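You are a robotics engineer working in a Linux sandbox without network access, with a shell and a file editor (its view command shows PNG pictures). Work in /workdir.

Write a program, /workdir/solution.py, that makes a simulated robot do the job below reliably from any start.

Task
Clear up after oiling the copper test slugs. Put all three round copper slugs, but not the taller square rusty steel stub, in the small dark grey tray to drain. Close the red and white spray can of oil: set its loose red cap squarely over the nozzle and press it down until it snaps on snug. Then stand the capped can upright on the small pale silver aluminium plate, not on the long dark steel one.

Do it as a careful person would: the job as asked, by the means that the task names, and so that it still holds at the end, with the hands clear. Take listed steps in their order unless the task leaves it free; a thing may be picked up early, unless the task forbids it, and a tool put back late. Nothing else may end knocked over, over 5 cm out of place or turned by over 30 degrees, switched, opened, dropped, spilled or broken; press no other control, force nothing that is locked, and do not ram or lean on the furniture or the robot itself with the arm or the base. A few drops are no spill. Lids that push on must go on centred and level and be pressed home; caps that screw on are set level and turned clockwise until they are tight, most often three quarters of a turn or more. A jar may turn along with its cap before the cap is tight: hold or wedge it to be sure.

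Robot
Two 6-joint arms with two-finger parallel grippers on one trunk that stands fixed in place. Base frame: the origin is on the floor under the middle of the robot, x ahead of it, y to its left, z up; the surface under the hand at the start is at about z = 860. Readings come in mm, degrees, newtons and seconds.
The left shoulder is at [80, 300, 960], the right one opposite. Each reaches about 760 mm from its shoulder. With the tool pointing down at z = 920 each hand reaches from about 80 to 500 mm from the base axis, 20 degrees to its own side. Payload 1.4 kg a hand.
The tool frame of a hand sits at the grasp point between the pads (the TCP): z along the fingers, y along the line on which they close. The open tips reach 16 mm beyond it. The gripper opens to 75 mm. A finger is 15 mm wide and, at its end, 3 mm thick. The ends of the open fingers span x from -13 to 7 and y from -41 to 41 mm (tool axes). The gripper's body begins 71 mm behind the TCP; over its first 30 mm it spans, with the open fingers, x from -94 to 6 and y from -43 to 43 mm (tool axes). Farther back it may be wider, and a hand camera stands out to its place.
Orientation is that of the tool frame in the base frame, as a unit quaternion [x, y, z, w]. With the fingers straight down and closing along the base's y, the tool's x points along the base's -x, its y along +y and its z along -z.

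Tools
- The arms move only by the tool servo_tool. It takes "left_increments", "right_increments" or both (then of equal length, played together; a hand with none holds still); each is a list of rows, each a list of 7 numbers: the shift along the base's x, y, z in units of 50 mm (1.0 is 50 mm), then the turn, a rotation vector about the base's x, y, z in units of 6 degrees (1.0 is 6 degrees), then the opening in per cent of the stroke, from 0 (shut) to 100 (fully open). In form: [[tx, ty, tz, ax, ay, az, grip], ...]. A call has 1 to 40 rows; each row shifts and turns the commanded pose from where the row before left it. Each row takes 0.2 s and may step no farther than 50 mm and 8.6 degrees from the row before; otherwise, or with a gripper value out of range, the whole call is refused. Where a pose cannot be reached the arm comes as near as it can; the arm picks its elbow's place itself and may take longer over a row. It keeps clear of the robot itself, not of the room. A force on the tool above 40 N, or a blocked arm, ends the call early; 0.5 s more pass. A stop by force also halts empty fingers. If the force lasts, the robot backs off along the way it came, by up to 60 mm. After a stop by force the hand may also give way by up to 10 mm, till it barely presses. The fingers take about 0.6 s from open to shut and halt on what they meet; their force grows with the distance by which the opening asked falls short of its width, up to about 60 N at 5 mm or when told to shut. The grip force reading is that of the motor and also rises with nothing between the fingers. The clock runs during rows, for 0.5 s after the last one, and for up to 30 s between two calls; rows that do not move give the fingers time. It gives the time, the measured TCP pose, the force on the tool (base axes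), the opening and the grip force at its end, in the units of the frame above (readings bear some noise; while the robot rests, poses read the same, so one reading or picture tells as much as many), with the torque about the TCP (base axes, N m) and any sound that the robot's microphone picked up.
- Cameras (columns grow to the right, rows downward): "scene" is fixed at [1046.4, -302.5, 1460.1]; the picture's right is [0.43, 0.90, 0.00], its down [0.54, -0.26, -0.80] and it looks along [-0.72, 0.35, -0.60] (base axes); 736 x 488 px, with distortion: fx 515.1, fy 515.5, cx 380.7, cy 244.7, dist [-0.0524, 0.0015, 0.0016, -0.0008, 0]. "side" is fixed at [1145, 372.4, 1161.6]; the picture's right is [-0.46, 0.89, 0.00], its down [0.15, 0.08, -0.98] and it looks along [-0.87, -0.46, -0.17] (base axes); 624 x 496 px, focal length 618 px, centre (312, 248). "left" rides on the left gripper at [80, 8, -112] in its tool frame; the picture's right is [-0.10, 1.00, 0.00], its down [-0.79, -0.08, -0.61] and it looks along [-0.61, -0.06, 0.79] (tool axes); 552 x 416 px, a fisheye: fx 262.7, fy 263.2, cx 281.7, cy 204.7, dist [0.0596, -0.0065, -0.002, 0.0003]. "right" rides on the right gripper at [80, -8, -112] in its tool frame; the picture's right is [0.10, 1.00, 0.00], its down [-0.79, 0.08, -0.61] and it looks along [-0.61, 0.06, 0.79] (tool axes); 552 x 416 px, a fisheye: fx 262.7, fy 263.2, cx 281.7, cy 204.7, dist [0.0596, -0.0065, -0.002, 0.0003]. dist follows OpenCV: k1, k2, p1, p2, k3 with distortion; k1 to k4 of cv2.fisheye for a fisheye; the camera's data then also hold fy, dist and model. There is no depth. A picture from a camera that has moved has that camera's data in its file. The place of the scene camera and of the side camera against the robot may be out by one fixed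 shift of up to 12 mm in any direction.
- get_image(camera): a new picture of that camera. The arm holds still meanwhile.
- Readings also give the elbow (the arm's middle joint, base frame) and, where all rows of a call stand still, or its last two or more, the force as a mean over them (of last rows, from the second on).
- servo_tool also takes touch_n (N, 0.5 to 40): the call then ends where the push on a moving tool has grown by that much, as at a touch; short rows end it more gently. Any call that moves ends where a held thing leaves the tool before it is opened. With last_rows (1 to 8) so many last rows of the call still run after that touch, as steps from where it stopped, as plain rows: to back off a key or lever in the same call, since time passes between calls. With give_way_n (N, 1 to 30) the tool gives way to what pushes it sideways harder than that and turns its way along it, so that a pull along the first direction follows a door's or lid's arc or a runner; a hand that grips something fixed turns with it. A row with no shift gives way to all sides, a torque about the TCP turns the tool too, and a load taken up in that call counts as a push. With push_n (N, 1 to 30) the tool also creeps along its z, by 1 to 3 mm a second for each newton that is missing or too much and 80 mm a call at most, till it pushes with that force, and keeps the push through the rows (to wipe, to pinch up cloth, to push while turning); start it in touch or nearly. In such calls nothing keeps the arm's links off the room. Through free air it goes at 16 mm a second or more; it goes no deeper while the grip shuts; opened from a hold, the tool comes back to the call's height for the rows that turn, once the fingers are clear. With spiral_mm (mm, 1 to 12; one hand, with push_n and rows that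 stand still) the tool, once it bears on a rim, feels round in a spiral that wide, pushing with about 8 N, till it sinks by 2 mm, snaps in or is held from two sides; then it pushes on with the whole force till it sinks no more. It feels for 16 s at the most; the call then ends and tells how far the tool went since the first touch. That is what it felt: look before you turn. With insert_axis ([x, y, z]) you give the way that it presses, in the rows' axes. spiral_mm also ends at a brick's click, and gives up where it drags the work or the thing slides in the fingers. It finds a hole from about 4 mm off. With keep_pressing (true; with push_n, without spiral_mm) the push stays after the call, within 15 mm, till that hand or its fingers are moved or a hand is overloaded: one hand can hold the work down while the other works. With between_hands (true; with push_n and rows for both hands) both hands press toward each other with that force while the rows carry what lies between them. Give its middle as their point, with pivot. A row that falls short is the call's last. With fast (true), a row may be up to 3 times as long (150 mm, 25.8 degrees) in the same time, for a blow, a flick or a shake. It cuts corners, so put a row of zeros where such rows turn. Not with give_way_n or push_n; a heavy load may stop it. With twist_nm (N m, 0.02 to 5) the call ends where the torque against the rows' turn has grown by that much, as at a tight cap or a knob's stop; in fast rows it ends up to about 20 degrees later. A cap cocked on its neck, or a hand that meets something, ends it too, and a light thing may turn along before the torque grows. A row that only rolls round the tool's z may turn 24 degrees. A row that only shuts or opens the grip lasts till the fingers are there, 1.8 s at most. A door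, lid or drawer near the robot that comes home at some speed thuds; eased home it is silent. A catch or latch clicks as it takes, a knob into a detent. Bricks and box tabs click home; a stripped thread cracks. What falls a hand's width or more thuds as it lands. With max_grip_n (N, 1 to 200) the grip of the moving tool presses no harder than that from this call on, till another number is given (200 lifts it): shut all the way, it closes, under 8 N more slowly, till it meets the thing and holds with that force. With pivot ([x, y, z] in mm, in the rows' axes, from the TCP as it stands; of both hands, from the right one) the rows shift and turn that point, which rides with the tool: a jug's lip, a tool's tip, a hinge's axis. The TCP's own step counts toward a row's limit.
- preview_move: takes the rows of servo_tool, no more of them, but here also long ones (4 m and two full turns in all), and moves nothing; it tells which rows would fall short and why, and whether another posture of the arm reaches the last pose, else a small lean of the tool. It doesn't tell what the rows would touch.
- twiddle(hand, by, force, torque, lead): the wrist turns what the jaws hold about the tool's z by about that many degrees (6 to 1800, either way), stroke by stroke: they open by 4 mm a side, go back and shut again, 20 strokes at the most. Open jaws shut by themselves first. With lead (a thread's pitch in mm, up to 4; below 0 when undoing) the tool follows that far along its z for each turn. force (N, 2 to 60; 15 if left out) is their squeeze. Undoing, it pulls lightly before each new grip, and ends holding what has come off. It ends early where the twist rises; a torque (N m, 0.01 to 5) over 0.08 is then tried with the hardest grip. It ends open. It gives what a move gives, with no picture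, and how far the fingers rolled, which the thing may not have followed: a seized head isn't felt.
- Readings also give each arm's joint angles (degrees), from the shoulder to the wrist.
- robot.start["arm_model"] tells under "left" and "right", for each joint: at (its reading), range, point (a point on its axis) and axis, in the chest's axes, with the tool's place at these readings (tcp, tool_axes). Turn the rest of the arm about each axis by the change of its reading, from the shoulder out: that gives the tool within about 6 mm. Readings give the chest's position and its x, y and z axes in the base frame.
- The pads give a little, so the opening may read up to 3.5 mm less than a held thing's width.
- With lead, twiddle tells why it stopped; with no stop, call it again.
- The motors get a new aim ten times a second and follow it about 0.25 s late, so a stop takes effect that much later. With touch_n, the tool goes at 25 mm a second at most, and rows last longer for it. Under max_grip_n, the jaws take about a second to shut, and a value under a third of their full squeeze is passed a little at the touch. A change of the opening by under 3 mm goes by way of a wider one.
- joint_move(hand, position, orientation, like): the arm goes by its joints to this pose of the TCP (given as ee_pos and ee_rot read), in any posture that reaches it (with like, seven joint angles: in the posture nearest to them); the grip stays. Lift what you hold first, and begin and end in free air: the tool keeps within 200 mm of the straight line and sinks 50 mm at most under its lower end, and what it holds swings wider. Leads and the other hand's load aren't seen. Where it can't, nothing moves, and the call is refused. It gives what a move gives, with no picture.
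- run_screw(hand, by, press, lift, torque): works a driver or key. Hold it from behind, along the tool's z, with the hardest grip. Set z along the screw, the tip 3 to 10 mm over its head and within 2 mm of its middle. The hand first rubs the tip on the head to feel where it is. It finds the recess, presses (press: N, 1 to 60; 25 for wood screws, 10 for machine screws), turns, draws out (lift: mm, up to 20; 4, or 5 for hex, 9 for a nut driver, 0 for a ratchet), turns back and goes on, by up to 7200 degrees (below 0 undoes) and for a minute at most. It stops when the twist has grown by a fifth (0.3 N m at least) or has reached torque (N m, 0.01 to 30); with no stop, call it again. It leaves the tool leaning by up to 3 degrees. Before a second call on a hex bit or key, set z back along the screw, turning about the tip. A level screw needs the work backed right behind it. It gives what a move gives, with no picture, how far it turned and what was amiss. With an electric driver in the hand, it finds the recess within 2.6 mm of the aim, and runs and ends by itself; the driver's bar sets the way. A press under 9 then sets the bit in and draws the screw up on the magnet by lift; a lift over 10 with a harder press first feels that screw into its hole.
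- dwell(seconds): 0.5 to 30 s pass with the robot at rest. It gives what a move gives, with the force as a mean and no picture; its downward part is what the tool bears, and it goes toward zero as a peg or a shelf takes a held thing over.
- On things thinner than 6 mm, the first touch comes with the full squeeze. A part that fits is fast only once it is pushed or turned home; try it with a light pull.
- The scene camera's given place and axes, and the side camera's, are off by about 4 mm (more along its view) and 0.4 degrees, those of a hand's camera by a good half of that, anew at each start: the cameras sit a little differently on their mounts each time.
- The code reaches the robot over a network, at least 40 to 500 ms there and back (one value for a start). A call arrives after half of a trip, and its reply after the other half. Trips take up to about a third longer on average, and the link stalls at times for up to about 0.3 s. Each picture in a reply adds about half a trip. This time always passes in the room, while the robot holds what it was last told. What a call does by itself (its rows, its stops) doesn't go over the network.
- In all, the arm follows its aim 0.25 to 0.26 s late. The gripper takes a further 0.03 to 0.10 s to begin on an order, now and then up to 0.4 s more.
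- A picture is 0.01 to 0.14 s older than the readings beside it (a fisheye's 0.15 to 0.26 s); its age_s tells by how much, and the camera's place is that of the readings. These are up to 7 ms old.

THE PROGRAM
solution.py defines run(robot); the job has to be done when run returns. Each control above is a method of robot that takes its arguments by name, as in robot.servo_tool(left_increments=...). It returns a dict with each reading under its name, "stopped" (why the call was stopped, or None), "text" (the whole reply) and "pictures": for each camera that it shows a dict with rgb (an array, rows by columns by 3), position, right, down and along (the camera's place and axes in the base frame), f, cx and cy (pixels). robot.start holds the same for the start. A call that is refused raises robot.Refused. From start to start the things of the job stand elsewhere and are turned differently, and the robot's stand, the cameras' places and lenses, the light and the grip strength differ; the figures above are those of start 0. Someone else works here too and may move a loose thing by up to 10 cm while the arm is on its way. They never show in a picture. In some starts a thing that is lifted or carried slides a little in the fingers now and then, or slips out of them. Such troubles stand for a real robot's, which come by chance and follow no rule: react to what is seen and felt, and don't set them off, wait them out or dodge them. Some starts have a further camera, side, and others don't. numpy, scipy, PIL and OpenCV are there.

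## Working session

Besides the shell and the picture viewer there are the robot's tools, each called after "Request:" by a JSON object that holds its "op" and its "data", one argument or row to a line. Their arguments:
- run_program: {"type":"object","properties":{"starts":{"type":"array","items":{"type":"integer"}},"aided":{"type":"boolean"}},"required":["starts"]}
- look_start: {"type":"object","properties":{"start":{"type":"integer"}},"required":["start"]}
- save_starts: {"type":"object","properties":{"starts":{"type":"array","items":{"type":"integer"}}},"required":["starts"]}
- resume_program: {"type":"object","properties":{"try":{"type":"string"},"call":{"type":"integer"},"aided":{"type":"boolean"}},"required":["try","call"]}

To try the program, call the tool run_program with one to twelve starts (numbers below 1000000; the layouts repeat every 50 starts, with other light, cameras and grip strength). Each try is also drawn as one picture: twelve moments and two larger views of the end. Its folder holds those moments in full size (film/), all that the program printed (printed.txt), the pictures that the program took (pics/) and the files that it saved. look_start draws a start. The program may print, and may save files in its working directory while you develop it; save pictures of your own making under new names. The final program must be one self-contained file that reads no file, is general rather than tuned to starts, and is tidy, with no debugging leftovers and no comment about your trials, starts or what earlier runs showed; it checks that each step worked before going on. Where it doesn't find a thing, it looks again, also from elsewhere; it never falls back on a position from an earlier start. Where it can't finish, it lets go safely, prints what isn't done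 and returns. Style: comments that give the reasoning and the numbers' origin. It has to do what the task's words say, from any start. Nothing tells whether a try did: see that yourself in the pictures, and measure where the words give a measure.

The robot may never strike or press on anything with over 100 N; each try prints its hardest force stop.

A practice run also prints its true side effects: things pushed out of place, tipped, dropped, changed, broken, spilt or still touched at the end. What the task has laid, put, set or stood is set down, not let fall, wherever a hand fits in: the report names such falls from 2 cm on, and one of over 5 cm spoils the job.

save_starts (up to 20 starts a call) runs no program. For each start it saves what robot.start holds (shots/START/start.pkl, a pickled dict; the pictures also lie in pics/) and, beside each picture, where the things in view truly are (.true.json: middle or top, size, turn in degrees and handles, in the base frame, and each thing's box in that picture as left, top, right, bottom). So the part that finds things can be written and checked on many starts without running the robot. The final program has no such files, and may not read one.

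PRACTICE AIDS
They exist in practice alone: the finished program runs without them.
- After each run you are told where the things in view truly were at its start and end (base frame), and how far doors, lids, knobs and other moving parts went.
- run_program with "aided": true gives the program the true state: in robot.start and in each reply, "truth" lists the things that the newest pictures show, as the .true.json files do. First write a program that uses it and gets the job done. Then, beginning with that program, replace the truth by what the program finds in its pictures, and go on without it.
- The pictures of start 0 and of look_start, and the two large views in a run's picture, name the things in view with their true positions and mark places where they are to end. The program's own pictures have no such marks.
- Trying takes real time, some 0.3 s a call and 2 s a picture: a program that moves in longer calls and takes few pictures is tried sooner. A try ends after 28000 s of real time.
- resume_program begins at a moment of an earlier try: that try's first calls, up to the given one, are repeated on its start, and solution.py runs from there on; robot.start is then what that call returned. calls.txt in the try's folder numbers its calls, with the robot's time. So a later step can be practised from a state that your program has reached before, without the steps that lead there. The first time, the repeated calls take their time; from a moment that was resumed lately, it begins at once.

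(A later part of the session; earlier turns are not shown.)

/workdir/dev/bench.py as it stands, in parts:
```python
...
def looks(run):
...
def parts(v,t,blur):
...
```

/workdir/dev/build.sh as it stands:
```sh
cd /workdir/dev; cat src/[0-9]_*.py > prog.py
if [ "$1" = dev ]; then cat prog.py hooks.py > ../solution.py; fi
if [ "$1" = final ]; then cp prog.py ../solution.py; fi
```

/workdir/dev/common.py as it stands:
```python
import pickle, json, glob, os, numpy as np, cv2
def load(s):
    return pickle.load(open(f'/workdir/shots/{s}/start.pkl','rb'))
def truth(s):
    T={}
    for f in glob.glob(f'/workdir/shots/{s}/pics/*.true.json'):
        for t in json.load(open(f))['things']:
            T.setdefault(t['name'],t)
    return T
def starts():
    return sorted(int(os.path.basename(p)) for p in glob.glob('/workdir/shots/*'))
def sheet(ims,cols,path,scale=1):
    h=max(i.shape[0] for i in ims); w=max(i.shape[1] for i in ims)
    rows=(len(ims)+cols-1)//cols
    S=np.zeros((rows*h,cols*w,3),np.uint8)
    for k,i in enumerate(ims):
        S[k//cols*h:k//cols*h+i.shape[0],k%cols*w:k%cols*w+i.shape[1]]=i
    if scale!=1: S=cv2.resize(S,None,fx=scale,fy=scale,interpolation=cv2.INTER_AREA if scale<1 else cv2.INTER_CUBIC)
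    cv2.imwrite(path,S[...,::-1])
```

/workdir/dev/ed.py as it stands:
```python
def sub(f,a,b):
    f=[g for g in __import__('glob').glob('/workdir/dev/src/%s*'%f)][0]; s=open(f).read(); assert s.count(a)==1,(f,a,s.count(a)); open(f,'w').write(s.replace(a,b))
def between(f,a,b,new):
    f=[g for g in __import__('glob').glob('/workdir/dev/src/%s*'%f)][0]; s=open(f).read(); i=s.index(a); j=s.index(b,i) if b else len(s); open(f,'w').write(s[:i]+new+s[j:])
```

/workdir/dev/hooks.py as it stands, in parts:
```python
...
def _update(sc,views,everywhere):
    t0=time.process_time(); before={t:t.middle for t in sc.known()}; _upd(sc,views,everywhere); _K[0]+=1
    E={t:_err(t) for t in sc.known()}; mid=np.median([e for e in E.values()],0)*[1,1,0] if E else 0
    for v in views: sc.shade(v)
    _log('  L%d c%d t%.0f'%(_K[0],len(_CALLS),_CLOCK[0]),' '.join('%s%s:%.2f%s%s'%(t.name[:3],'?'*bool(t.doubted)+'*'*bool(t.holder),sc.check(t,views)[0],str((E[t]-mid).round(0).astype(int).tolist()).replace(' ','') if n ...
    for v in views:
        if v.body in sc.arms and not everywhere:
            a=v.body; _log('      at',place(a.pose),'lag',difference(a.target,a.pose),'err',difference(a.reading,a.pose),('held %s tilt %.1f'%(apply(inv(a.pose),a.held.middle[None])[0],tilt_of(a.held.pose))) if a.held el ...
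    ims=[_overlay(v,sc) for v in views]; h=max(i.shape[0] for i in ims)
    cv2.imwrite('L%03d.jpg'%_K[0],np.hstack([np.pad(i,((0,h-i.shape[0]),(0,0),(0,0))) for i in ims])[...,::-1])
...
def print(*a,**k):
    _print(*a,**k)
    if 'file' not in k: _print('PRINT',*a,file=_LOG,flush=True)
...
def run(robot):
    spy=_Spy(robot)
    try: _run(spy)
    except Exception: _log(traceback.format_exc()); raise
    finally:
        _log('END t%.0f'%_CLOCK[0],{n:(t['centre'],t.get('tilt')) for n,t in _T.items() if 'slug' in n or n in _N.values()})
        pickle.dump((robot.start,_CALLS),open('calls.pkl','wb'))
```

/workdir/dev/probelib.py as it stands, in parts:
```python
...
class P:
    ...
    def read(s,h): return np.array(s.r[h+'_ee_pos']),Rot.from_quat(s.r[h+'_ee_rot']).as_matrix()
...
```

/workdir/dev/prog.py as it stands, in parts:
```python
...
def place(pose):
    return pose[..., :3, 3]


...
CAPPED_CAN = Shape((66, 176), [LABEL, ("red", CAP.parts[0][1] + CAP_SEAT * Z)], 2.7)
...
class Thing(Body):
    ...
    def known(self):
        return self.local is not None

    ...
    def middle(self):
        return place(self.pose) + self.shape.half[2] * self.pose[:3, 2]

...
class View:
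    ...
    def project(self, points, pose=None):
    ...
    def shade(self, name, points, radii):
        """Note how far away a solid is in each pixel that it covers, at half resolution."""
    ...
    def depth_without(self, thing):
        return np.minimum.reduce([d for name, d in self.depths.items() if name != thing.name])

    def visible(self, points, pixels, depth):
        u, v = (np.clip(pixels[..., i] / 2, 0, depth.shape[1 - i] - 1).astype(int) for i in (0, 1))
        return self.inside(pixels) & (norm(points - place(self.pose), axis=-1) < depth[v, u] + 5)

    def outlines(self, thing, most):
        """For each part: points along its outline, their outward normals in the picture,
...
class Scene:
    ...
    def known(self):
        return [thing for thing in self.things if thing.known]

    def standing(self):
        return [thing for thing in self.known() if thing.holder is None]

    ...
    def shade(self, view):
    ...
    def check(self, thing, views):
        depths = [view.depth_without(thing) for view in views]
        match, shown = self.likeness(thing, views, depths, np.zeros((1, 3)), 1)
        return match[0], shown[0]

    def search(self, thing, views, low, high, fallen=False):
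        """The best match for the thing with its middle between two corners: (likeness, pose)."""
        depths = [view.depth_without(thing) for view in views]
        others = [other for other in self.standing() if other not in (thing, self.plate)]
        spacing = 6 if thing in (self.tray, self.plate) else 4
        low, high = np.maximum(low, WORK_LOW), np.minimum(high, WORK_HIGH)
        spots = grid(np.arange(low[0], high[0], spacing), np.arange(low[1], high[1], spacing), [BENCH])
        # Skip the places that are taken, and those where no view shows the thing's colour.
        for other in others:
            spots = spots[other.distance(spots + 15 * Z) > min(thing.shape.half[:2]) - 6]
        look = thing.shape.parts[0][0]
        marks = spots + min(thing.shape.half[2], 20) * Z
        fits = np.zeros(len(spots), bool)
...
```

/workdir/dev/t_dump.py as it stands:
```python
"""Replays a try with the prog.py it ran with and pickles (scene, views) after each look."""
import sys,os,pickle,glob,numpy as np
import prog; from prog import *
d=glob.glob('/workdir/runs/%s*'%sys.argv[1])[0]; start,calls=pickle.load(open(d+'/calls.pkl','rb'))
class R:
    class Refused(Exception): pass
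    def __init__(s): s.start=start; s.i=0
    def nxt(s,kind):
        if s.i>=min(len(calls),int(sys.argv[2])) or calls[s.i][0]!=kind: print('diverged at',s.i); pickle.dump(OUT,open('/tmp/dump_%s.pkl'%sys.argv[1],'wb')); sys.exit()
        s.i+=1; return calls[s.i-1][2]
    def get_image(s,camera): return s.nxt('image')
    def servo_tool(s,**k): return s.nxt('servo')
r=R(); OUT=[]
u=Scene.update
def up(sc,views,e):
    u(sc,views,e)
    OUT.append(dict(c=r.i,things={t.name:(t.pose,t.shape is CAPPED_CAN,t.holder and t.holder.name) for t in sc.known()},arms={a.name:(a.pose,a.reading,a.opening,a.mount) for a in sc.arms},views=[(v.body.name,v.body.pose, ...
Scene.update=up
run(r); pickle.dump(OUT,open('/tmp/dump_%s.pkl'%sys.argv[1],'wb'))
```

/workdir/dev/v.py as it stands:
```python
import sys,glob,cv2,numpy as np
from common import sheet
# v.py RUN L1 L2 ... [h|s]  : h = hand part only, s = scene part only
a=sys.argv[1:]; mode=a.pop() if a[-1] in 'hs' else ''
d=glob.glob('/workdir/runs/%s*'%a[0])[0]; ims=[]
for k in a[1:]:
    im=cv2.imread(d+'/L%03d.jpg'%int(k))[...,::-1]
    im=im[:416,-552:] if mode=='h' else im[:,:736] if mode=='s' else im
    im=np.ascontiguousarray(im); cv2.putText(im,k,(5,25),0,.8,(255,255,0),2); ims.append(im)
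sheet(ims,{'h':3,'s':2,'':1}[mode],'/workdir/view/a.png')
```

Request:
{"op": "run_program", "data": {
  "starts": [30,13,9,10,11,12],
  "aided": true
}}

```text
start 30: the program ran to its end; ended at 432 s after 265 calls; force stops 0; side effects: none; picture: runs/013_start30/film.png
truly, at the start (base frame, mm): tall copper slug middle [490.0, 76.0, 889.0], turned 41.0 degrees; offcut tray middle [671.0, -77.0, 877.0], turned -5.0 degrees; medium copper slug middle [544.0, -22.0, 877.0], turned 156.0 degrees; short copper slug middle [553.0, 64.0, 875.0], turned -156.0 degrees; lid middle [540.0, 188.0, 883.0], turned -90.0 degrees; penetrating oil can middle [513.0, -149.0, 941.0], turned 105.0 degrees; aluminium coupon middle [653.0, -245.0, 862.0], turned 141.0 degrees; tool chest key middle [449.0, -240.0, 765.0], turned to 0.0 degrees (shut 0.0, open 90.0); rusty steel stub middle [646.0, 186.0, 916.0], turned -80.0 degrees; top tool chest drawer middle [624.0, -240.0, 691.0], slid to 0.0 (shut 0.0, open 380.0); second tool chest drawer middle [624.0, -240.0, 616.0], slid to 0.0 (shut 0.0, open 380.0); third tool chest drawer middle [615.0, -240.0, 518.0], slid to 0.0 (shut 0.0, open 380.0)
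truly, at the end (base frame, mm): tall copper slug middle [691.0, -107.0, 893.0], turned 30.0 degrees; offcut tray middle [671.0, -77.0, 877.0], turned -5.0 degrees; medium copper slug middle [630.0, -78.0, 881.0], turned 137.0 degrees; short copper slug middle [664.0, -67.0, 879.0], turned 158.0 degrees; lid middle [653.0, -244.0, 1017.0], turned -140.0 degrees; penetrating oil can middle [653.0, -244.0, 945.0], turned 92.0 degrees; aluminium coupon middle [653.0, -245.0, 862.0], turned 141.0 degrees; tool chest key middle [449.0, -240.0, 765.0], turned to 0.0 degrees (shut 0.0, open 90.0); rusty steel stub middle [646.0, 186.0, 916.0], turned -80.0 degrees
truly, parts that move: tool chest key turns from 0 (shut) to 90 (open) degrees: 0 at the start, 0 to 0 on the way, 0 at the end; top tool chest drawer slides from 0 (shut) to 380 (open) mm: 0 at the start, 0 to 0 on the way, 0 at the end; second tool chest drawer slides from 0 (shut) to 380 (open) mm: 0 at the start, 0 to 0 on the way, 0 at the end; third tool chest drawer slides from 0 (shut) to 380 (open) mm: 0 at the start, 0 to 0 on the way, 0 at the end; G-clamp pad slides from 0 (shut) to 70 (open) mm: 50 at the start, 50 to 50 on the way, 50 at the end
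All done.

start 13: the program ran to its end; ended at 6667 s after 2543 calls; force stops 0; side effects: none; picture: runs/013_start13/film.png
truly, at the start (base frame, mm): tall copper slug middle [664.0, 58.0, 889.0], turned -29.0 degrees; offcut tray middle [703.0, -135.0, 877.0], turned -86.0 degrees; medium copper slug middle [535.0, -44.0, 877.0], turned -179.0 degrees; short copper slug middle [517.0, 95.0, 875.0], turned 63.0 degrees; lid middle [540.0, 166.0, 883.0], turned -90.0 degrees; penetrating oil can middle [503.0, -140.0, 941.0], turned 88.0 degrees; aluminium coupon middle [608.0, -266.0, 862.0], turned 0.0 degrees; tool chest key middle [449.0, -240.0, 765.0], turned to 0.0 degrees (shut 0.0, open 90.0); rusty steel stub middle [646.0, 164.0, 916.0], turned -80.0 degrees; top tool chest drawer middle [624.0, -240.0, 691.0], slid to 0.0 (shut 0.0, open 380.0); second tool chest drawer middle [624.0, -240.0, 616.0], slid to 0.0 (shut 0.0, open 380.0); third tool chest drawer middle [615.0, -240.0, 518.0], slid to 0.0 (shut 0.0, open 380.0)
truly, at the end (base frame, mm): tall copper slug middle [654.0, 3.0, 889.0], turned -34.0 degrees; offcut tray middle [703.0, -135.0, 877.0], turned -86.0 degrees; medium copper slug middle [680.0, -126.0, 881.0], turned -139.0 degrees; short copper slug middle [683.0, -174.0, 879.0], turned 33.0 degrees; lid middle [540.0, 166.0, 883.0], turned -90.0 degrees; penetrating oil can middle [505.0, -86.0, 941.0], turned 90.0 degrees; aluminium coupon middle [608.0, -266.0, 862.0], turned 0.0 degrees; tool chest key middle [449.0, -240.0, 765.0], turned to 0.0 degrees (shut 0.0, open 90.0); rusty steel stub middle [646.0, 164.0, 916.0], turned -80.0 degrees
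truly, parts that move: tool chest key turns from 0 (shut) to 90 (open) degrees: 0 at the start, 0 to 0 on the way, 0 at the end; top tool chest drawer slides from 0 (shut) to 380 (open) mm: 0 at the start, 0 to 0 on the way, 0 at the end; second tool chest drawer slides from 0 (shut) to 380 (open) mm: 0 at the start, 0 to 0 on the way, 0 at the end; third tool chest drawer slides from 0 (shut) to 380 (open) mm: 0 at the start, 0 to 0 on the way, 0 at the end; G-clamp pad slides from 0 (shut) to 70 (open) mm: 50 at the start, 50 to 50 on the way, 50 at the end; G-clamp screw turns from 0 (shut) to 12600 (open) degrees: 9000 at the start, 9000 to 9000 on the way, 9000 at the end
Planning anew: the tall slug has been moved.
Planning anew: the tray has been moved.
Setback: the tray is not to be seen where it was.
Setback: the tray is not to be seen where it was.
Planning anew: the tray has been moved.
Planning anew: the tray has been moved.
Planning anew: the tray has been moved.
Planning anew: the tray has been moved.
Setback: the tray is not to be seen where it was.
Setback: the tray is not to be seen where it was.
Setback: the tray is not to be seen where it was.
Setback: the tray is not to be seen where it was.
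Not done: 3 of the slugs not in the tray; the cap not on the can; the can not on the aluminium plate.

start 9: the program ran to its end; ended at 369 s after 224 calls; force stops 0; side effects: none; picture: runs/013_start9/film.png
truly, at the start (base frame, mm): tall copper slug middle [588.0, 79.0, 889.0], turned 105.0 degrees; offcut tray middle [650.0, -38.0, 877.0], turned -90.0 degrees; medium copper slug middle [492.0, -68.0, 877.0], turned 180.0 degrees; short copper slug middle [540.0, 26.0, 875.0], turned -58.0 degrees; lid middle [540.0, 192.0, 883.0], turned -90.0 degrees; penetrating oil can middle [520.0, -201.0, 941.0], turned -79.0 degrees; aluminium coupon middle [650.0, -271.0, 862.0], turned -28.0 degrees; tool chest key middle [449.0, -240.0, 765.0], turned to 0.0 degrees (shut 0.0, open 90.0); rusty steel stub middle [646.0, 190.0, 916.0], turned -80.0 degrees; top tool chest drawer middle [624.0, -240.0, 691.0], slid to 0.0 (shut 0.0, open 380.0); second tool chest drawer middle [624.0, -240.0, 616.0], slid to 0.0 (shut 0.0, open 380.0); third tool chest drawer middle [615.0, -240.0, 518.0], slid to 0.0 (shut 0.0, open 380.0)
truly, at the end (base frame, mm): tall copper slug middle [669.0, -31.0, 893.0], turned 75.0 degrees; offcut tray middle [650.0, -38.0, 877.0], turned -90.0 degrees; medium copper slug middle [624.0, -13.0, 881.0], turned 171.0 degrees; short copper slug middle [652.0, -67.0, 879.0], turned -77.0 degrees; lid middle [650.0, -273.0, 1017.0], turned -141.0 degrees; penetrating oil can middle [650.0, -273.0, 945.0], turned -90.0 degrees; aluminium coupon middle [650.0, -271.0, 862.0], turned -28.0 degrees; tool chest key middle [449.0, -240.0, 765.0], turned to 0.0 degrees (shut 0.0, open 90.0); rusty steel stub middle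 [646.0, 190.0, 916.0], turned -80.0 degrees
truly, parts that move: tool chest key turns from 0 (shut) to 90 (open) degrees: 0 at the start, 0 to 0 on the way, 0 at the end; top tool chest drawer slides from 0 (shut) to 380 (open) mm: 0 at the start, 0 to 0 on the way, 0 at the end; second tool chest drawer slides from 0 (shut) to 380 (open) mm: 0 at the start, 0 to 0 on the way, 0 at the end; third tool chest drawer slides from 0 (shut) to 380 (open) mm: 0 at the start, 0 to 0 on the way, 0 at the end; G-clamp pad slides from 0 (shut) to 70 (open) mm: 50 at the start, 50 to 50 on the way, 50 at the end
Planning anew: the second small slug has been moved.
All done.

start 10: the program ran to its end; ended at 245 s after 196 calls; force stops 0; side effects: none; picture: runs/013_start10/film.png
truly, at the start (base frame, mm): tall copper slug middle [486.0, 187.0, 889.0], turned -173.0 degrees; offcut tray middle [587.0, 111.0, 877.0], turned -96.0 degrees; medium copper slug middle [429.0, 131.0, 877.0], turned -157.0 degrees; short copper slug middle [496.0, -16.0, 875.0], turned 12.0 degrees; lid middle [490.0, 269.0, 883.0], turned -90.0 degrees; penetrating oil can middle [465.0, -102.0, 941.0], turned -151.0 degrees; aluminium coupon middle [619.0, -186.0, 862.0], turned 63.0 degrees; tool chest key middle [399.0, -240.0, 765.0], turned to 0.0 degrees (shut 0.0, open 90.0); rusty steel stub middle [596.0, 266.0, 916.0], turned -80.0 degrees; top tool chest drawer middle [574.0, -240.0, 691.0], slid to 0.0 (shut 0.0, open 380.0); second tool chest drawer middle [574.0, -240.0, 616.0], slid to 0.0 (shut 0.0, open 380.0); third tool chest drawer middle [565.0, -240.0, 518.0], slid to 0.0 (shut 0.0, open 380.0); right-hand leather work glove middle [781.0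, 148.0, 872.0]
truly, at the end (base frame, mm): tall copper slug middle [611.0, 133.0, 893.0], turned -168.0 degrees; offcut tray middle [587.0, 111.0, 877.0], turned -96.0 degrees; medium copper slug middle [575.0, 137.0, 881.0], turned -150.0 degrees; short copper slug middle [598.0, 78.0, 879.0], turned 78.0 degrees; lid middle [617.0, -188.0, 1017.0], turned -147.0 degrees; penetrating oil can middle [617.0, -188.0, 945.0], turned -166.0 degrees; aluminium coupon middle [619.0, -186.0, 862.0], turned 64.0 degrees; rusty steel stub middle [596.0, 266.0, 916.0], turned -80.0 degrees; tool chest key middle [399.0, -240.0, 765.0], turned to 0.0 degrees (shut 0.0, open 90.0)
truly, parts that move: tool chest key turns from 0 (shut) to 90 (open) degrees: 0 at the start, 0 to 0 on the way, 0 at the end; top tool chest drawer slides from 0 (shut) to 380 (open) mm: 0 at the start, 0 to 0 on the way, 0 at the end; second tool chest drawer slides from 0 (shut) to 380 (open) mm: 0 at the start, 0 to 0 on the way, 0 at the end; third tool chest drawer slides from 0 (shut) to 380 (open) mm: 0 at the start, 0 to 0 on the way, 0 at the end; G-clamp pad slides from 0 (shut) to 70 (open) mm: 50 at the start, 50 to 50 on the way, 50 at the end; G-clamp screw turns from 0 (shut) to 12600 (open) degrees: 9000 at the start, 9000 to 9000 on the way, 9000 at the end
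All done.

start 11: the program ran to its end; ended at 350 s after 268 calls; force stops 0; side effects: none; picture: runs/013_start11/film.png
truly, at the start (base frame, mm): tall copper slug middle [655.0, 134.0, 889.0], turned 163.0 degrees; offcut tray middle [687.0, -42.0, 877.0], turned 113.0 degrees; medium copper slug middle [536.0, 102.0, 877.0], turned -173.0 degrees; short copper slug middle [542.0, 24.0, 875.0], turned 127.0 degrees; lid middle [540.0, 228.0, 883.0], turned -90.0 degrees; penetrating oil can middle [522.0, -166.0, 941.0], turned -52.0 degrees; aluminium coupon middle [686.0, -225.0, 862.0], turned 72.0 degrees; tool chest key middle [449.0, -190.0, 765.0], turned to 0.0 degrees (shut 0.0, open 90.0); rusty steel stub middle [646.0, 226.0, 916.0], turned -80.0 degrees; top tool chest drawer middle [624.0, -190.0, 691.0], slid to 0.0 (shut 0.0, open 380.0); second tool chest drawer middle [624.0, -190.0, 616.0], slid to 0.0 (shut 0.0, open 380.0); third tool chest drawer middle [615.0, -190.0, 518.0], slid to 0.0 (shut 0.0, open 380.0); right-hand leather work glove middle [831.0, 198.0, 872.0]
truly, at the end (base frame, mm): tall copper slug middle [689.0, -41.0, 893.0], turned 120.0 degrees; offcut tray middle [687.0, -42.0, 877.0], turned 113.0 degrees; medium copper slug middle [660.0, -17.0, 881.0], turned 171.0 degrees; short copper slug middle [661.0, -63.0, 879.0], turned 107.0 degrees; lid middle [681.0, -227.0, 1017.0], turned -140.0 degrees; penetrating oil can middle [681.0, -227.0, 945.0], turned -61.0 degrees; aluminium coupon middle [686.0, -225.0, 862.0], turned 72.0 degrees; rusty steel stub middle [646.0, 226.0, 916.0], turned -80.0 degrees; tool chest key middle [449.0, -190.0, 765.0], turned to 0.0 degrees (shut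 0.0, open 90.0)
truly, parts that move: tool chest key turns from 0 (shut) to 90 (open) degrees: 0 at the start, 0 to 0 on the way, 0 at the end; top tool chest drawer slides from 0 (shut) to 380 (open) mm: 0 at the start, 0 to 0 on the way, 0 at the end; second tool chest drawer slides from 0 (shut) to 380 (open) mm: 0 at the start, 0 to 0 on the way, 0 at the end; third tool chest drawer slides from 0 (shut) to 380 (open) mm: 0 at the start, 0 to 0 on the way, 0 at the end; G-clamp screw turns from 0 (shut) to 12600 (open) degrees: 9000 at the start, 9000 to 9000 on the way, 9000 at the end; G-clamp pad slides from 0 (shut) to 70 (open) mm: 50 at the start, 50 to 50 on the way, 50 at the end
All done.

start 12: the program ran to its end; ended at 268 s after 184 calls; force stops 0; side effects: none; picture: runs/013_start12/film.png
truly, at the start (base frame, mm): tall copper slug middle [462.0, 232.0, 889.0], turned -136.0 degrees; offcut tray middle [576.0, 196.0, 877.0], turned -92.0 degrees; medium copper slug middle [465.0, 55.0, 877.0], turned -153.0 degrees; short copper slug middle [453.0, 157.0, 875.0], turned 32.0 degrees; lid middle [490.0, 330.0, 883.0], turned -90.0 degrees; penetrating oil can middle [490.0, -76.0, 941.0], turned -151.0 degrees; aluminium coupon middle [609.0, -95.0, 862.0], turned 82.0 degrees; tool chest key middle [399.0, -190.0, 765.0], turned to 0.0 degrees (shut 0.0, open 90.0); top tool chest drawer middle [574.0, -190.0, 691.0], slid to 0.0 (shut 0.0, open 380.0); rusty steel stub middle [596.0, 328.0, 916.0], turned -80.0 degrees; second tool chest drawer middle [574.0, -190.0, 616.0], slid to 0.0 (shut 0.0, open 380.0); third tool chest drawer middle [565.0, -190.0, 518.0], slid to 0.0 (shut 0.0, open 380.0)
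truly, at the end (base frame, mm): tall copper slug middle [591.0, 178.0, 893.0], turned -131.0 degrees; offcut tray middle [576.0, 196.0, 877.0], turned -92.0 degrees; medium copper slug middle [559.0, 170.0, 881.0], turned -133.0 degrees; short copper slug middle [572.0, 229.0, 879.0], turned 18.0 degrees; lid middle [608.0, -95.0, 1017.0], turned -130.0 degrees; penetrating oil can middle [608.0, -95.0, 945.0], turned -146.0 degrees; aluminium coupon middle [609.0, -95.0, 862.0], turned 82.0 degrees; rusty steel stub middle [596.0, 328.0, 916.0], turned -80.0 degrees; tool chest key middle [399.0, -190.0, 765.0], turned to 0.0 degrees (shut 0.0, open 90.0)
truly, parts that move: tool chest key turns from 0 (shut) to 90 (open) degrees: 0 at the start, 0 to 0 on the way, 0 at the end; top tool chest drawer slides from 0 (shut) to 380 (open) mm: 0 at the start, 0 to 0 on the way, 0 at the end; second tool chest drawer slides from 0 (shut) to 380 (open) mm: 0 at the start, 0 to 0 on the way, 0 at the end; third tool chest drawer slides from 0 (shut) to 380 (open) mm: 0 at the start, 0 to 0 on the way, 0 at the end; G-clamp pad slides from 0 (shut) to 70 (open) mm: 50 at the start, 50 to 50 on the way, 50 at the end; G-clamp screw turns from 0 (shut) to 12600 (open) degrees: 9000 at the start, 9000 to 9000 on the way, 9000 at the end
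All done.
```

```bash
cd /workdir/dev; cp prog.py prog_013.py; python s.py 013 1500; cat /tmp/plan_pert.txt
```

```text
013_start10 L2<fir l30 s33>; L8<sec l38 s27>; L16<tal l38 s29>; L22<cap l50 s18>; !! c154 snap None push -8.0 opening 64.1; L33<can r70 s29>; L41 ALL DONE. | grasp dz 1.9 9. 6.3 -0.4 -1.5
013_start11 L2<fir r50 s6>; L8<sec r50 s12>; L15<tal~ l52 s16>; L21<tal r60 s24>; L27<cap~ l30 s10>; L33<cap r38 s20>; !! c227 snap None push -12.0 opening 63.6; L42<can r70 s29>; L50 ALL DONE. | grasp dz 3.9 2.1 4.6 4.5 4.6 7.1 -1.3
013_start12 L2<fir l30 s33>; L8<sec l30 s32>; L13 sec*:0.80[3,0,-1]>>9; L15<tal l38 s31>; L21<cap l50 s18>; L26 cap*:0.72>>9; L29 stu?:0.14; !! c147 snap None push -10.0 opening 64.5; L30 stu?:0.00; L30<can l70 s29>; L37 ALL DONE. | grasp dz 6.7 4.9 2.6 4.7 3.6
013_start13 L2<sec r50 s-8>; L11<fir r50 s8>; L17 fir*:0.51[-2,-1,1]>>10; L20<tal~ l60 s9>; L21 tal:0.82[3,0,0]>>57; L21 PLANNING ANEW: THE TALL SLUG HAS BEEN MOVED.; L21<tal r60 s17>; L22 tra:0.25[44,-79,0]>>91; L22 PLANNING ANEW: THE TRAY HAS BEEN MOVED.; L22<fir r55 s2>; L23 tra?:0.08[44,-79,0]; L23 SETBACK: THE TRAY IS NOT TO BE SEEN WHERE IT WAS.; L24 tra:0.30[129,-28,0]>>99; L25 tra:0.30[129,-28,0]; L25<can~ l70 s-21>; L26 tra?:0.16[129,-28,0]; L26 SETBACK: THE TRAY IS NOT TO BE SEEN WHERE IT WAS.; L27 tra:0.29[129,-28,0]; L28 tra:0.29[129,-28,0]; L28<can~ l70 s-20>; L29 tra:0.16[129,-28,0]; L30 tra:0.17[129,-29,0]; L31 tra:0.16[129,-29,0]; L32 tra?:0.19[129,-28,0]; L33 tra:0.19[129,-29,0]; L34 tra:0.20[129,-30,0]; L34<can~ l70 s-19>; L35 tra:0.20[129,-30,0]; L36 tra:0.20[129,-30,0]; L37 tra:0.19[129,-30,0]; L38 tra:0.20[129,-30,0]; L39 tra:0.20[129,-30,0]; L39<can~ l70 s-19>; L40 tra:0.20[129,-30,0]; L41 tra:0.20[129,-30,0]; L42 tra:0.19[129,-30,0]; L43 tra:0.19[129,-30,0];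 L44 tra:0.20[129,-30,0]; L45 tra:0.20[129,-30,0]; L45<can~ l70 s-19>; L46 tra:0.21[129,-30,0]; L47 tra:0.20[129,-30,0]; L48 tra:0.32[123,-153,0]>>123; L48 PLANNING ANEW: THE TRAY HAS BEEN MOVED.; L48<can~ l70 s-19>; L49 tra:0.32[123,-153,0]; L50 tra:0.32[123,-153,0]; L51 tra:0.32[123,-153,0]; L52 tra:0.32[123,-153,0]; L53 tra:0.32[123,-153,0]; L53<can~ l70 s-19>; L54 tra:0.32[124,-153,0]; L55 tra:0.32[124,-153,0]; L56 tra:0.32[123,-153,0]; L57 tra:0.32[124,-153,0]; L57<can~ l70 s-19>; L58 tra:0.32[123,-153,0];  | grasp dz 3.6 2.4 3.9 4.3 0.3 2.8 2.5 3.7 2.9 3.4 3.3 5.2 2.9 4.9 3.1 2.6 4.1 3.3 5.4 3.8 5.2 4.2 4.4 4.8 5.8 5.7 5.4 7.1 5.3 4.8 6.1 0.8 3.5 5.4 6.8 6.6 8.1 6. 6.2 6.7 6.7 6.4 7. 7.8 8. 7.9 9. 6.9 3.3 7.7 7.5 7.6 9.2 9. 10. 9. 10.3 9.8 10.1 8.7 7.6 8.9 9.6 9. 9.6 9.7 10.8 10.9 10.8 10.9 11.6 9.9 10.9 11.8 9.3 11.7 11.6 12.
013_start30 L2<fir r45 s1>; L9<can~ r70 s-2>; L15<sec r50 s11>; L20 sec*:0.63[3,0,0]>>10; L21<tal r60 s23>; L27<cap~ l30 s10>; L33<cap r45 s19>; !! c222 snap None push -10.0 opening 64.2; L44<can r70 s29>; L52 ALL DONE. | grasp dz 5.2 -1.7 8.7 1.4 4.6 10.7 -0.8
013_start9 L2<fir r50 s19>; L8<sec r45 s28>; L10 sec:0.65>>97; L10 PLANNING ANEW: THE SECOND SMALL SLUG HAS BEEN MOVED.; L10<sec r50 s26>; L16<tal r60 s23>; L21 tal*:0.68>>9; L22<cap~ l30 s8>; L28<cap r45 s18>; L34 cap*:0.78[-4,0,2]>>9; !! c185 snap None push -12.0 opening 64.2; L39<can r70 s29>; L46 ALL DONE. | grasp dz 6.5 3.8 8. 7.2 9.2 -2.5
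1003 -50 [fir->471,-46]|sec:r50 s24 g17/15 r19/14^32|tal:l52 s26 g20/16 r20/16^32|fir:l50 s17 g17/8 r19/13^32|cap:r50 s17 g20/41 r19/14^160|can:r70 s29 g45/45 r19/21^0 7s
1004 2 [cap->623,228]|can~:r70 s-7 g41/41 r31/21^0|tal:r60 s6 g13/15 r21/18^32|fir:r50 s-8 g17/2 r19/15^32|sec~:l45 s-2 g27/29 r19/45^0|sec:r55 s5 g4/5 r20/11^32|cap~:l38 s10 g35/45 r18/27^0|cap:r50 s18 g20/41 r19/14^160|can:r70 s29 g45/45 r19/21^0 202s
1013 -99 [tal->734,96]|sec:r50 s4 g18/12 r19/13^120|fir:r55 s-1 g5/4 r14/9^120|IMPOSSIBLE tall slug 251s
1016 -0 [cap->581,205]|tal:l60 s-3 g11/15 r21/17^32|sec:l50 s-16 g7/2 r19/16^32|fir:l55 s-2 g2/2 r13/17^40|cap~:l30 s6 g45/40 r-0/42^0|cap:r50 s18 g20/41 r19/14^160|can:r70 s29 g45/45 r19/21^0 77s
[-99. -50.  -0.   2.   4.   4.   4.   5.   6.   8.  10.  10.  10.  10.
  11.  11.  11.  12.  12.  12.  12.  12.  13.  13.  13.  13.  13.  14.
  14.  14.  14.  14.  14.  14.  14.  14.  14.  14.  14.  18.] 5.575 45.672825682163236
```

```bash
cd /workdir/dev; export OMP_NUM_THREADS=1 OPENBLAS_NUM_THREADS=1; grep "^  L" ../runs/013_start13/log.txt | head -25 | sed 's/.*\(L[0-9]*\) .*\(tra[^ ]*\).*\(pla[^ ]*\).*/\1 \2 \3/' | tr '\n' ';'; python v.py 013_start13 21 22; (timeout 1500 python t_dump.py 013_start13 135 > /tmp/d13.txt 2>&1 &)
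```

```text
L1 tra:0.45 pla:0.64[0,-3,0];L2 tra:0.44 pla:0.64[0,-4,0];L3 tra:0.35 pla:0.35[0,-4,0];L4 tra:0.40 pla:0.47[0,-4,0];L5 tra:0.41 pla:0.49[0,-4,0];L6 tra:0.48 pla:0.48[0,-3,0];L7 tra:0.45 pla:0.48[1,-3,0];L8 tra:0.54 pla:0.31[0,-3,0];L9 tra:0.49 pla:0.30[1,-3,0];L10 tra:0.49 pla:0.54;L11 tra:0.49 pla:0.53;L12 tra:0.41 pla:0.28;L13 tra:0.38 pla:0.38;L14 tra:0.39 pla:0.32;L15 tra:0.48 pla:0.40;L16 tra:0.46 pla:0.34;L17 tra:0.39 pla:0.00;L18 tra:0.55 pla:0.41;L19 tra:0.53 pla:0.33;L20 tra:0.48 pla:0.40;L21 tra:0.61 pla:0.58;L22 tra:0.25[44,-79,0]>>91 pla:0.00;L23 tra?:0.08[44,-79,0] pla:0.27;L24 tra:0.30[129,-28,0]>>99 pla:0.58;L25 tra:0.30[129,-28,0] pla:0.59;
```

View /workdir/view/a.png

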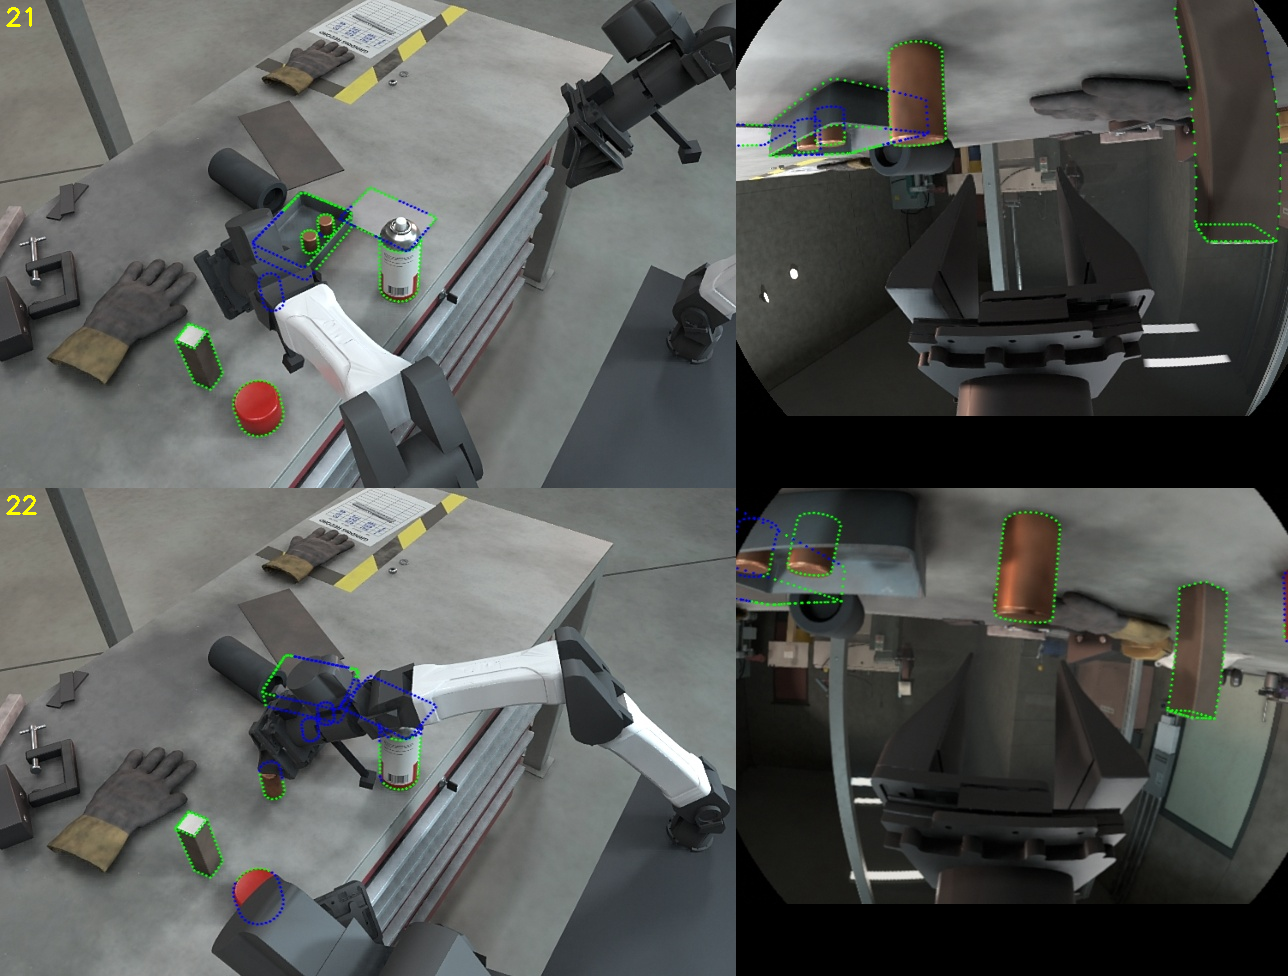

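```bash
cd /workdir/dev; export OMP_NUM_THREADS=1 OPENBLAS_NUM_THREADS=1; sleep 240; cat /tmp/d13.txt; cat > t_c13.py <<'E'
from bench import *
good=None
for k,sc,views in looks('013_start13'):
    if k==21: good=sc.tray.pose
    if k>=17:
        t=sc.tray
        if good is not None: t.pose=good; [sc.shade(v) for v in views]
        m,sh=sc.check(t,views); print(k,'%.2f %.2f'%(m,sh),' | '.join(parts(v,t,1+(v.body in sc.arms)) for v in views))
E
python t_c13.py
```

```text
Traceback (most recent call last):
  File "/workdir/dev/t_c13.py", line 3, in <module>
    for k,sc,views in looks('013_start13'):
                      ~~~~~^^^^^^^^^^^^^^^
  File "/workdir/dev/bench.py", line 8, in looks
    for k,o in enumerate(pickle.load(open('/tmp/dump_%s.pkl'%run,'rb'))):
                                     ~~~~^^^^^^^^^^^^^^^^^^^^^^^^^^^^^
FileNotFoundError: [Errno 2] No such file or directory: '/tmp/dump_013_start13.pkl'
```

```bash
cd /workdir/dev; export OMP_NUM_THREADS=1 OPENBLAS_NUM_THREADS=1; python - <<'E'
s=open('hooks.py').read()
s=s.replace("_K[0]+=1\n","""_K[0]+=1
    _OUT.append(dict(c=len(_CALLS),things={t.name:(t.pose,t.shape is CAPPED_CAN,t.holder and t.holder.name) for t in sc.known()},arms={a.name:(a.pose,a.reading,a.opening,a.mount) for a in sc.arms},views=[(v.body.name,v.body.pose,v.mount) for v in views]))
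    if len(_CALLS)>600: raise RuntimeError('too long')
""",1).replace("_T={};","_OUT=[]; _T={};").replace("        pickle.dump((robot.start,_CALLS)","        pickle.dump(_OUT,open('dump.pkl','wb')); pickle.dump((robot.start,_CALLS)")
open('hooks.py','w').write(s)
s=open('bench.py').read()
s=s.replace("open('/tmp/dump_%s.pkl'%run,'rb')","open(d+'/dump.pkl','rb')")
open('bench.py','w').write(s)
E
while pgrep -f t_dump.py >/dev/null; do sleep 5; done; for f in /tmp/dump_*.pkl; do r=${f#/tmp/dump_}; cp $f ../runs/${r%.pkl}/dump.pkl; done; python t_c13.py; du -sh ../runs/013_start13; df -h /workdir | tail -1
```

```text
17 0.39 0.81 tray e0.30(0.8) tray e0.54(0.8) tray c0.99 | tray e0.00(0.0) tray e0.00(0.0) tray c0.80
18 0.55 1.76 tray e0.37(0.8) tray e0.55(0.9) tray c0.99 | tray e0.69(0.9) tray e0.68(0.9) tray c0.99
19 0.53 1.56 tray e0.28(0.7) tray e0.51(0.8) tray c0.99 | tray e0.69(0.9) tray e0.69(0.8) tray c0.98
20 0.48 1.60 tray e0.28(0.6) tray e0.47(0.7) tray c0.99 | tray e0.61(0.9) tray e0.57(0.9) tray c0.99
21 0.61 1.17 tray e0.81(0.6) tray e0.68(0.6) tray c0.98 | tray e0.50(0.6) tray e0.70(0.6) tray c0.90
22 0.12 0.66 tray e0.43(0.1) tray e0.43(0.1) tray c0.80 | tray e0.16(0.7) tray e0.11(0.5) tray c0.61
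23 0.33 1.71 tray e0.41(0.8) tray e0.55(0.8) tray c0.99 | tray e0.16(1.0) tray e0.38(0.8) tray c0.82
24 0.44 3.53 tray e0.51(1.0) tray e0.60(1.0) tray c0.99 | tray e0.36(1.0) tray e0.48(1.0) tray c0.82 | tray e0.23(0.9) tray e0.64(0.8) tray c0.97 | tray e0.38(0.7) tray e0.60(0.7) tray c0.98
25 0.44 3.53 tray e0.50(1.0) tray e0.60(1.0) tray c0.99 | tray e0.36(1.0) tray e0.48(1.0) tray c0.83 | tray e0.23(0.9) tray e0.64(0.8) tray c0.98 | tray e0.39(0.7) tray e0.60(0.7) tray c0.98
26 0.46 1.79 tray e0.50(1.0) tray e0.61(1.0) tray c0.99 | tray e0.16(0.8) tray e0.60(0.8) tray c0.95
1.1G	../runs/013_start13
/dev/vda        252G  5.9G   76G   8% /
```

```bash
cd /workdir/dev; export OMP_NUM_THREADS=1 OPENBLAS_NUM_THREADS=1; rm -rf ../runs/013_start13/pics; cat >> bench.py <<'E'
def overlay(view,sc):
    im=view.rgb.copy()
    for t in sc.known():
        dp=view.depth_without(t)
        for o in view.outlines(t,60):
            uv=view.project(o.points)
            for p,v in zip(uv,view.visible(o.points,uv,dp)): cv2.circle(im,tuple(np.round(p.clip(-999,9999)*16).astype(int).tolist()),11,(0,255,0) if v else (0,0,255),-1,cv2.LINE_AA,4)
    return im
E
cat > t_c13.py <<'E'
from bench import *
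from common import sheet
good=None; ims=[]
for k,sc,views in looks('013_start13'):
    if k==21: good=sc.tray.pose
    if k in (22,23):
        t=sc.tray; t.pose=good; [sc.shade(v) for v in views]
        ims.append(cv2.resize(overlay(views[1],sc)[:250],None,fx=1.5,fy=1.5))
sheet(ims,2,'/workdir/view/a.png')
E
python t_c13.py; grep -A1 "^  L2[0-3] " ../runs/013_start13/log.txt | grep " at " | cut -c1-150;  grep -A1 "^  L[3-9] " ../runs/013_start13/log.txt | grep " at " | cut -c1-150
```

```text
      at [ 671.8 -140.   924.6] lag [-0.4  0.1 -3.3 -0.1  0.9 -0. ] err [  5.8 -12.2  -4.4   2.8   1.8   0. ] 
      at [661.9  51.5 952.3] lag [ 0.5  0.4  4.3 -0.1 -0.3 -0.1] err [-1.7 -4.2  2.7  1.1 -1.7 -0.4] 
      at [649.1 -11.7 953.1] lag [ 0.9  0.8  5.2  0.2 -0.4 -0.3] err [  6.  -13.6  -7.1   2.2   1.7   1.4] 
      at [ 672.8 -154.6  940.5] lag [ 0.7  0.   5.3  0.1 -0.4  0.2] err [  6.9 -11.8  -0.1   2.9   1.9   0.4] 
      at [506.6  59.5 925. ] lag [-0.8 -3.3  2.   0.3 -0.   0. ] err [  1.6 -15.5  -6.9   1.6   2.1  -0.7] 
      at [508.   80.5 929.4] lag [ 0.2  1.6  5.5 -0.1 -0.2  0.2] err [  1.6 -14.9  -7.4   1.5   2.2  -0.5] 
      at [507.4  79.6 925.9] lag [-0.5  0.8  2.4 -0.2 -0.1  0. ] err [  1.3 -14.5  -7.9   1.4   2.3  -0.5] 
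      at [519.1  89.7 884.6] lag [-0.7 -0.1  3.6 -0.3 -0.1 -0.2] err [  1.5 -12.8  -7.9   1.1   2.8  -0.5] 
      at [522.6  91.9 905.1] lag [ 3.3  2.4 -0.1 -0.4  0.3 -0.1] err [  1.  -13.2  -8.7   1.1   2.8  -0.5] held [7.3 0.3 4.5] tilt 0.8
      at [ 615.9 -165.6 1012.5] lag [-2.2 -1.8  2.1 -0.1  0.1 -0.4] err [  4.3 -11.5  -5.1   2.4   1.1  -0.4] held [7.2 0.1 4.1] tilt 2.2
      at [ 683.9 -142.   949. ] lag [-0.4 -3.1  7.1  0.1 -1.2 -0. ] err [  6.  -15.8  -4.6   2.7   1.5   0.1] held [7.2 0.1 3.5] tilt 3.1
```

View /workdir/view/a.png

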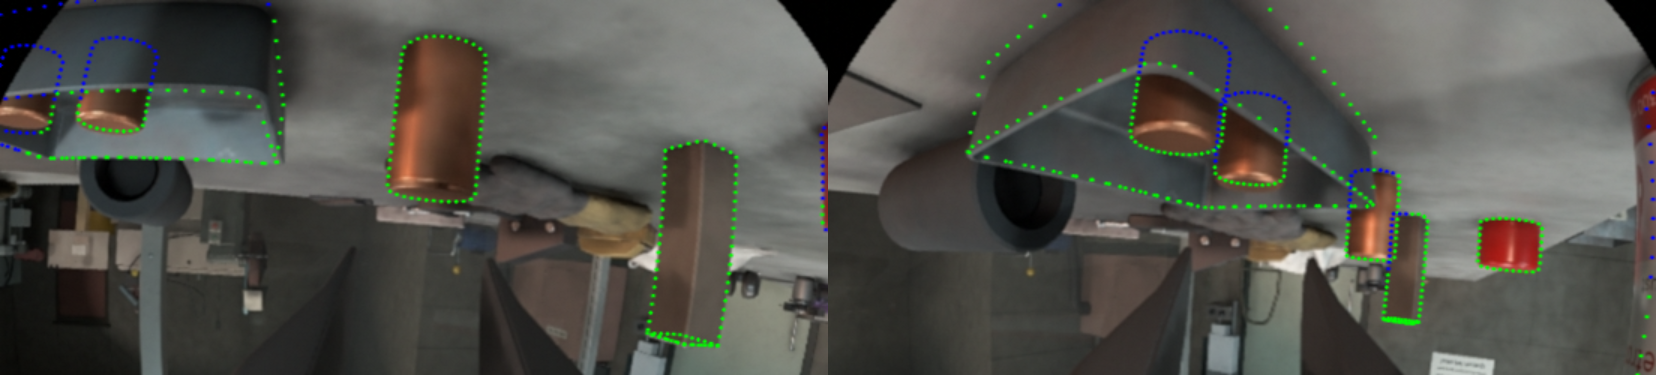

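```bash
cd /workdir/dev; export OMP_NUM_THREADS=1 OPENBLAS_NUM_THREADS=1; python - <<'E'
from ed import *
sub('4','''        others = [other for other in self.standing() if other not in (thing, self.plate)]
''','''        # Other things may stand in the tray or on the plate, but not in each other's place.
        flat = (self.tray, self.plate)
        others = [other for other in self.standing()
                  if other not in (thing, self.plate) and (other is self.tray or thing not in flat)]
''')
sub('4',"spacing = 6 if thing in (self.tray, self.plate) else 4","spacing = 6 if thing in flat else 4")
E
sh build.sh; cat > t_fp.py <<'E'
"""True match, and the best false match 25..120 mm off, wherever a search would be started."""
from bench import *
import sys
rows=[]
for run in sys.argv[1].split(','):
  good=None
  for k,sc,views in looks(run):
    if run=='013_start13':
        if k==21: good=sc.tray.pose
        if good is not None: sc.tray.pose=good; [sc.shade(v) for v in views]
    for t in sc.standing():
        m,sh=sc.check(t,views)
        if sh>=0.5 and m<0.36:
            b,p=sc.search(t,views,t.middle[:2]-120,t.middle[:2]+120)
            d=norm(place(p)-place(t.pose)) if p is not None else 0
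            if m<0.27 or d>10: print(run[2:],k,t.name[:3],'%.2f sh %.2f -> %.2f at %.0f'%(m,sh,b,d),flush=True)
E
timeout 570 python t_fp.py 013_start13,012_start39,012_start16,011_start1,011_start3 > /tmp/f1.txt & timeout 570 python t_fp.py 011_start6,011_start7,011_start8,012_start30,012_start4 > /tmp/f2.txt; wait; cat /tmp/f1.txt /tmp/f2.txt
```

```text
3_start13 22 tra 0.12 sh 0.66 -> 0.28 at 85
2_start39 54 pla 0.36 sh 0.82 -> 0.36 at 85
2_start30 18 stu 0.29 sh 1.03 -> 0.36 at 70
2_start30 71 can 0.23 sh 0.96 -> 0.38 at 2
```

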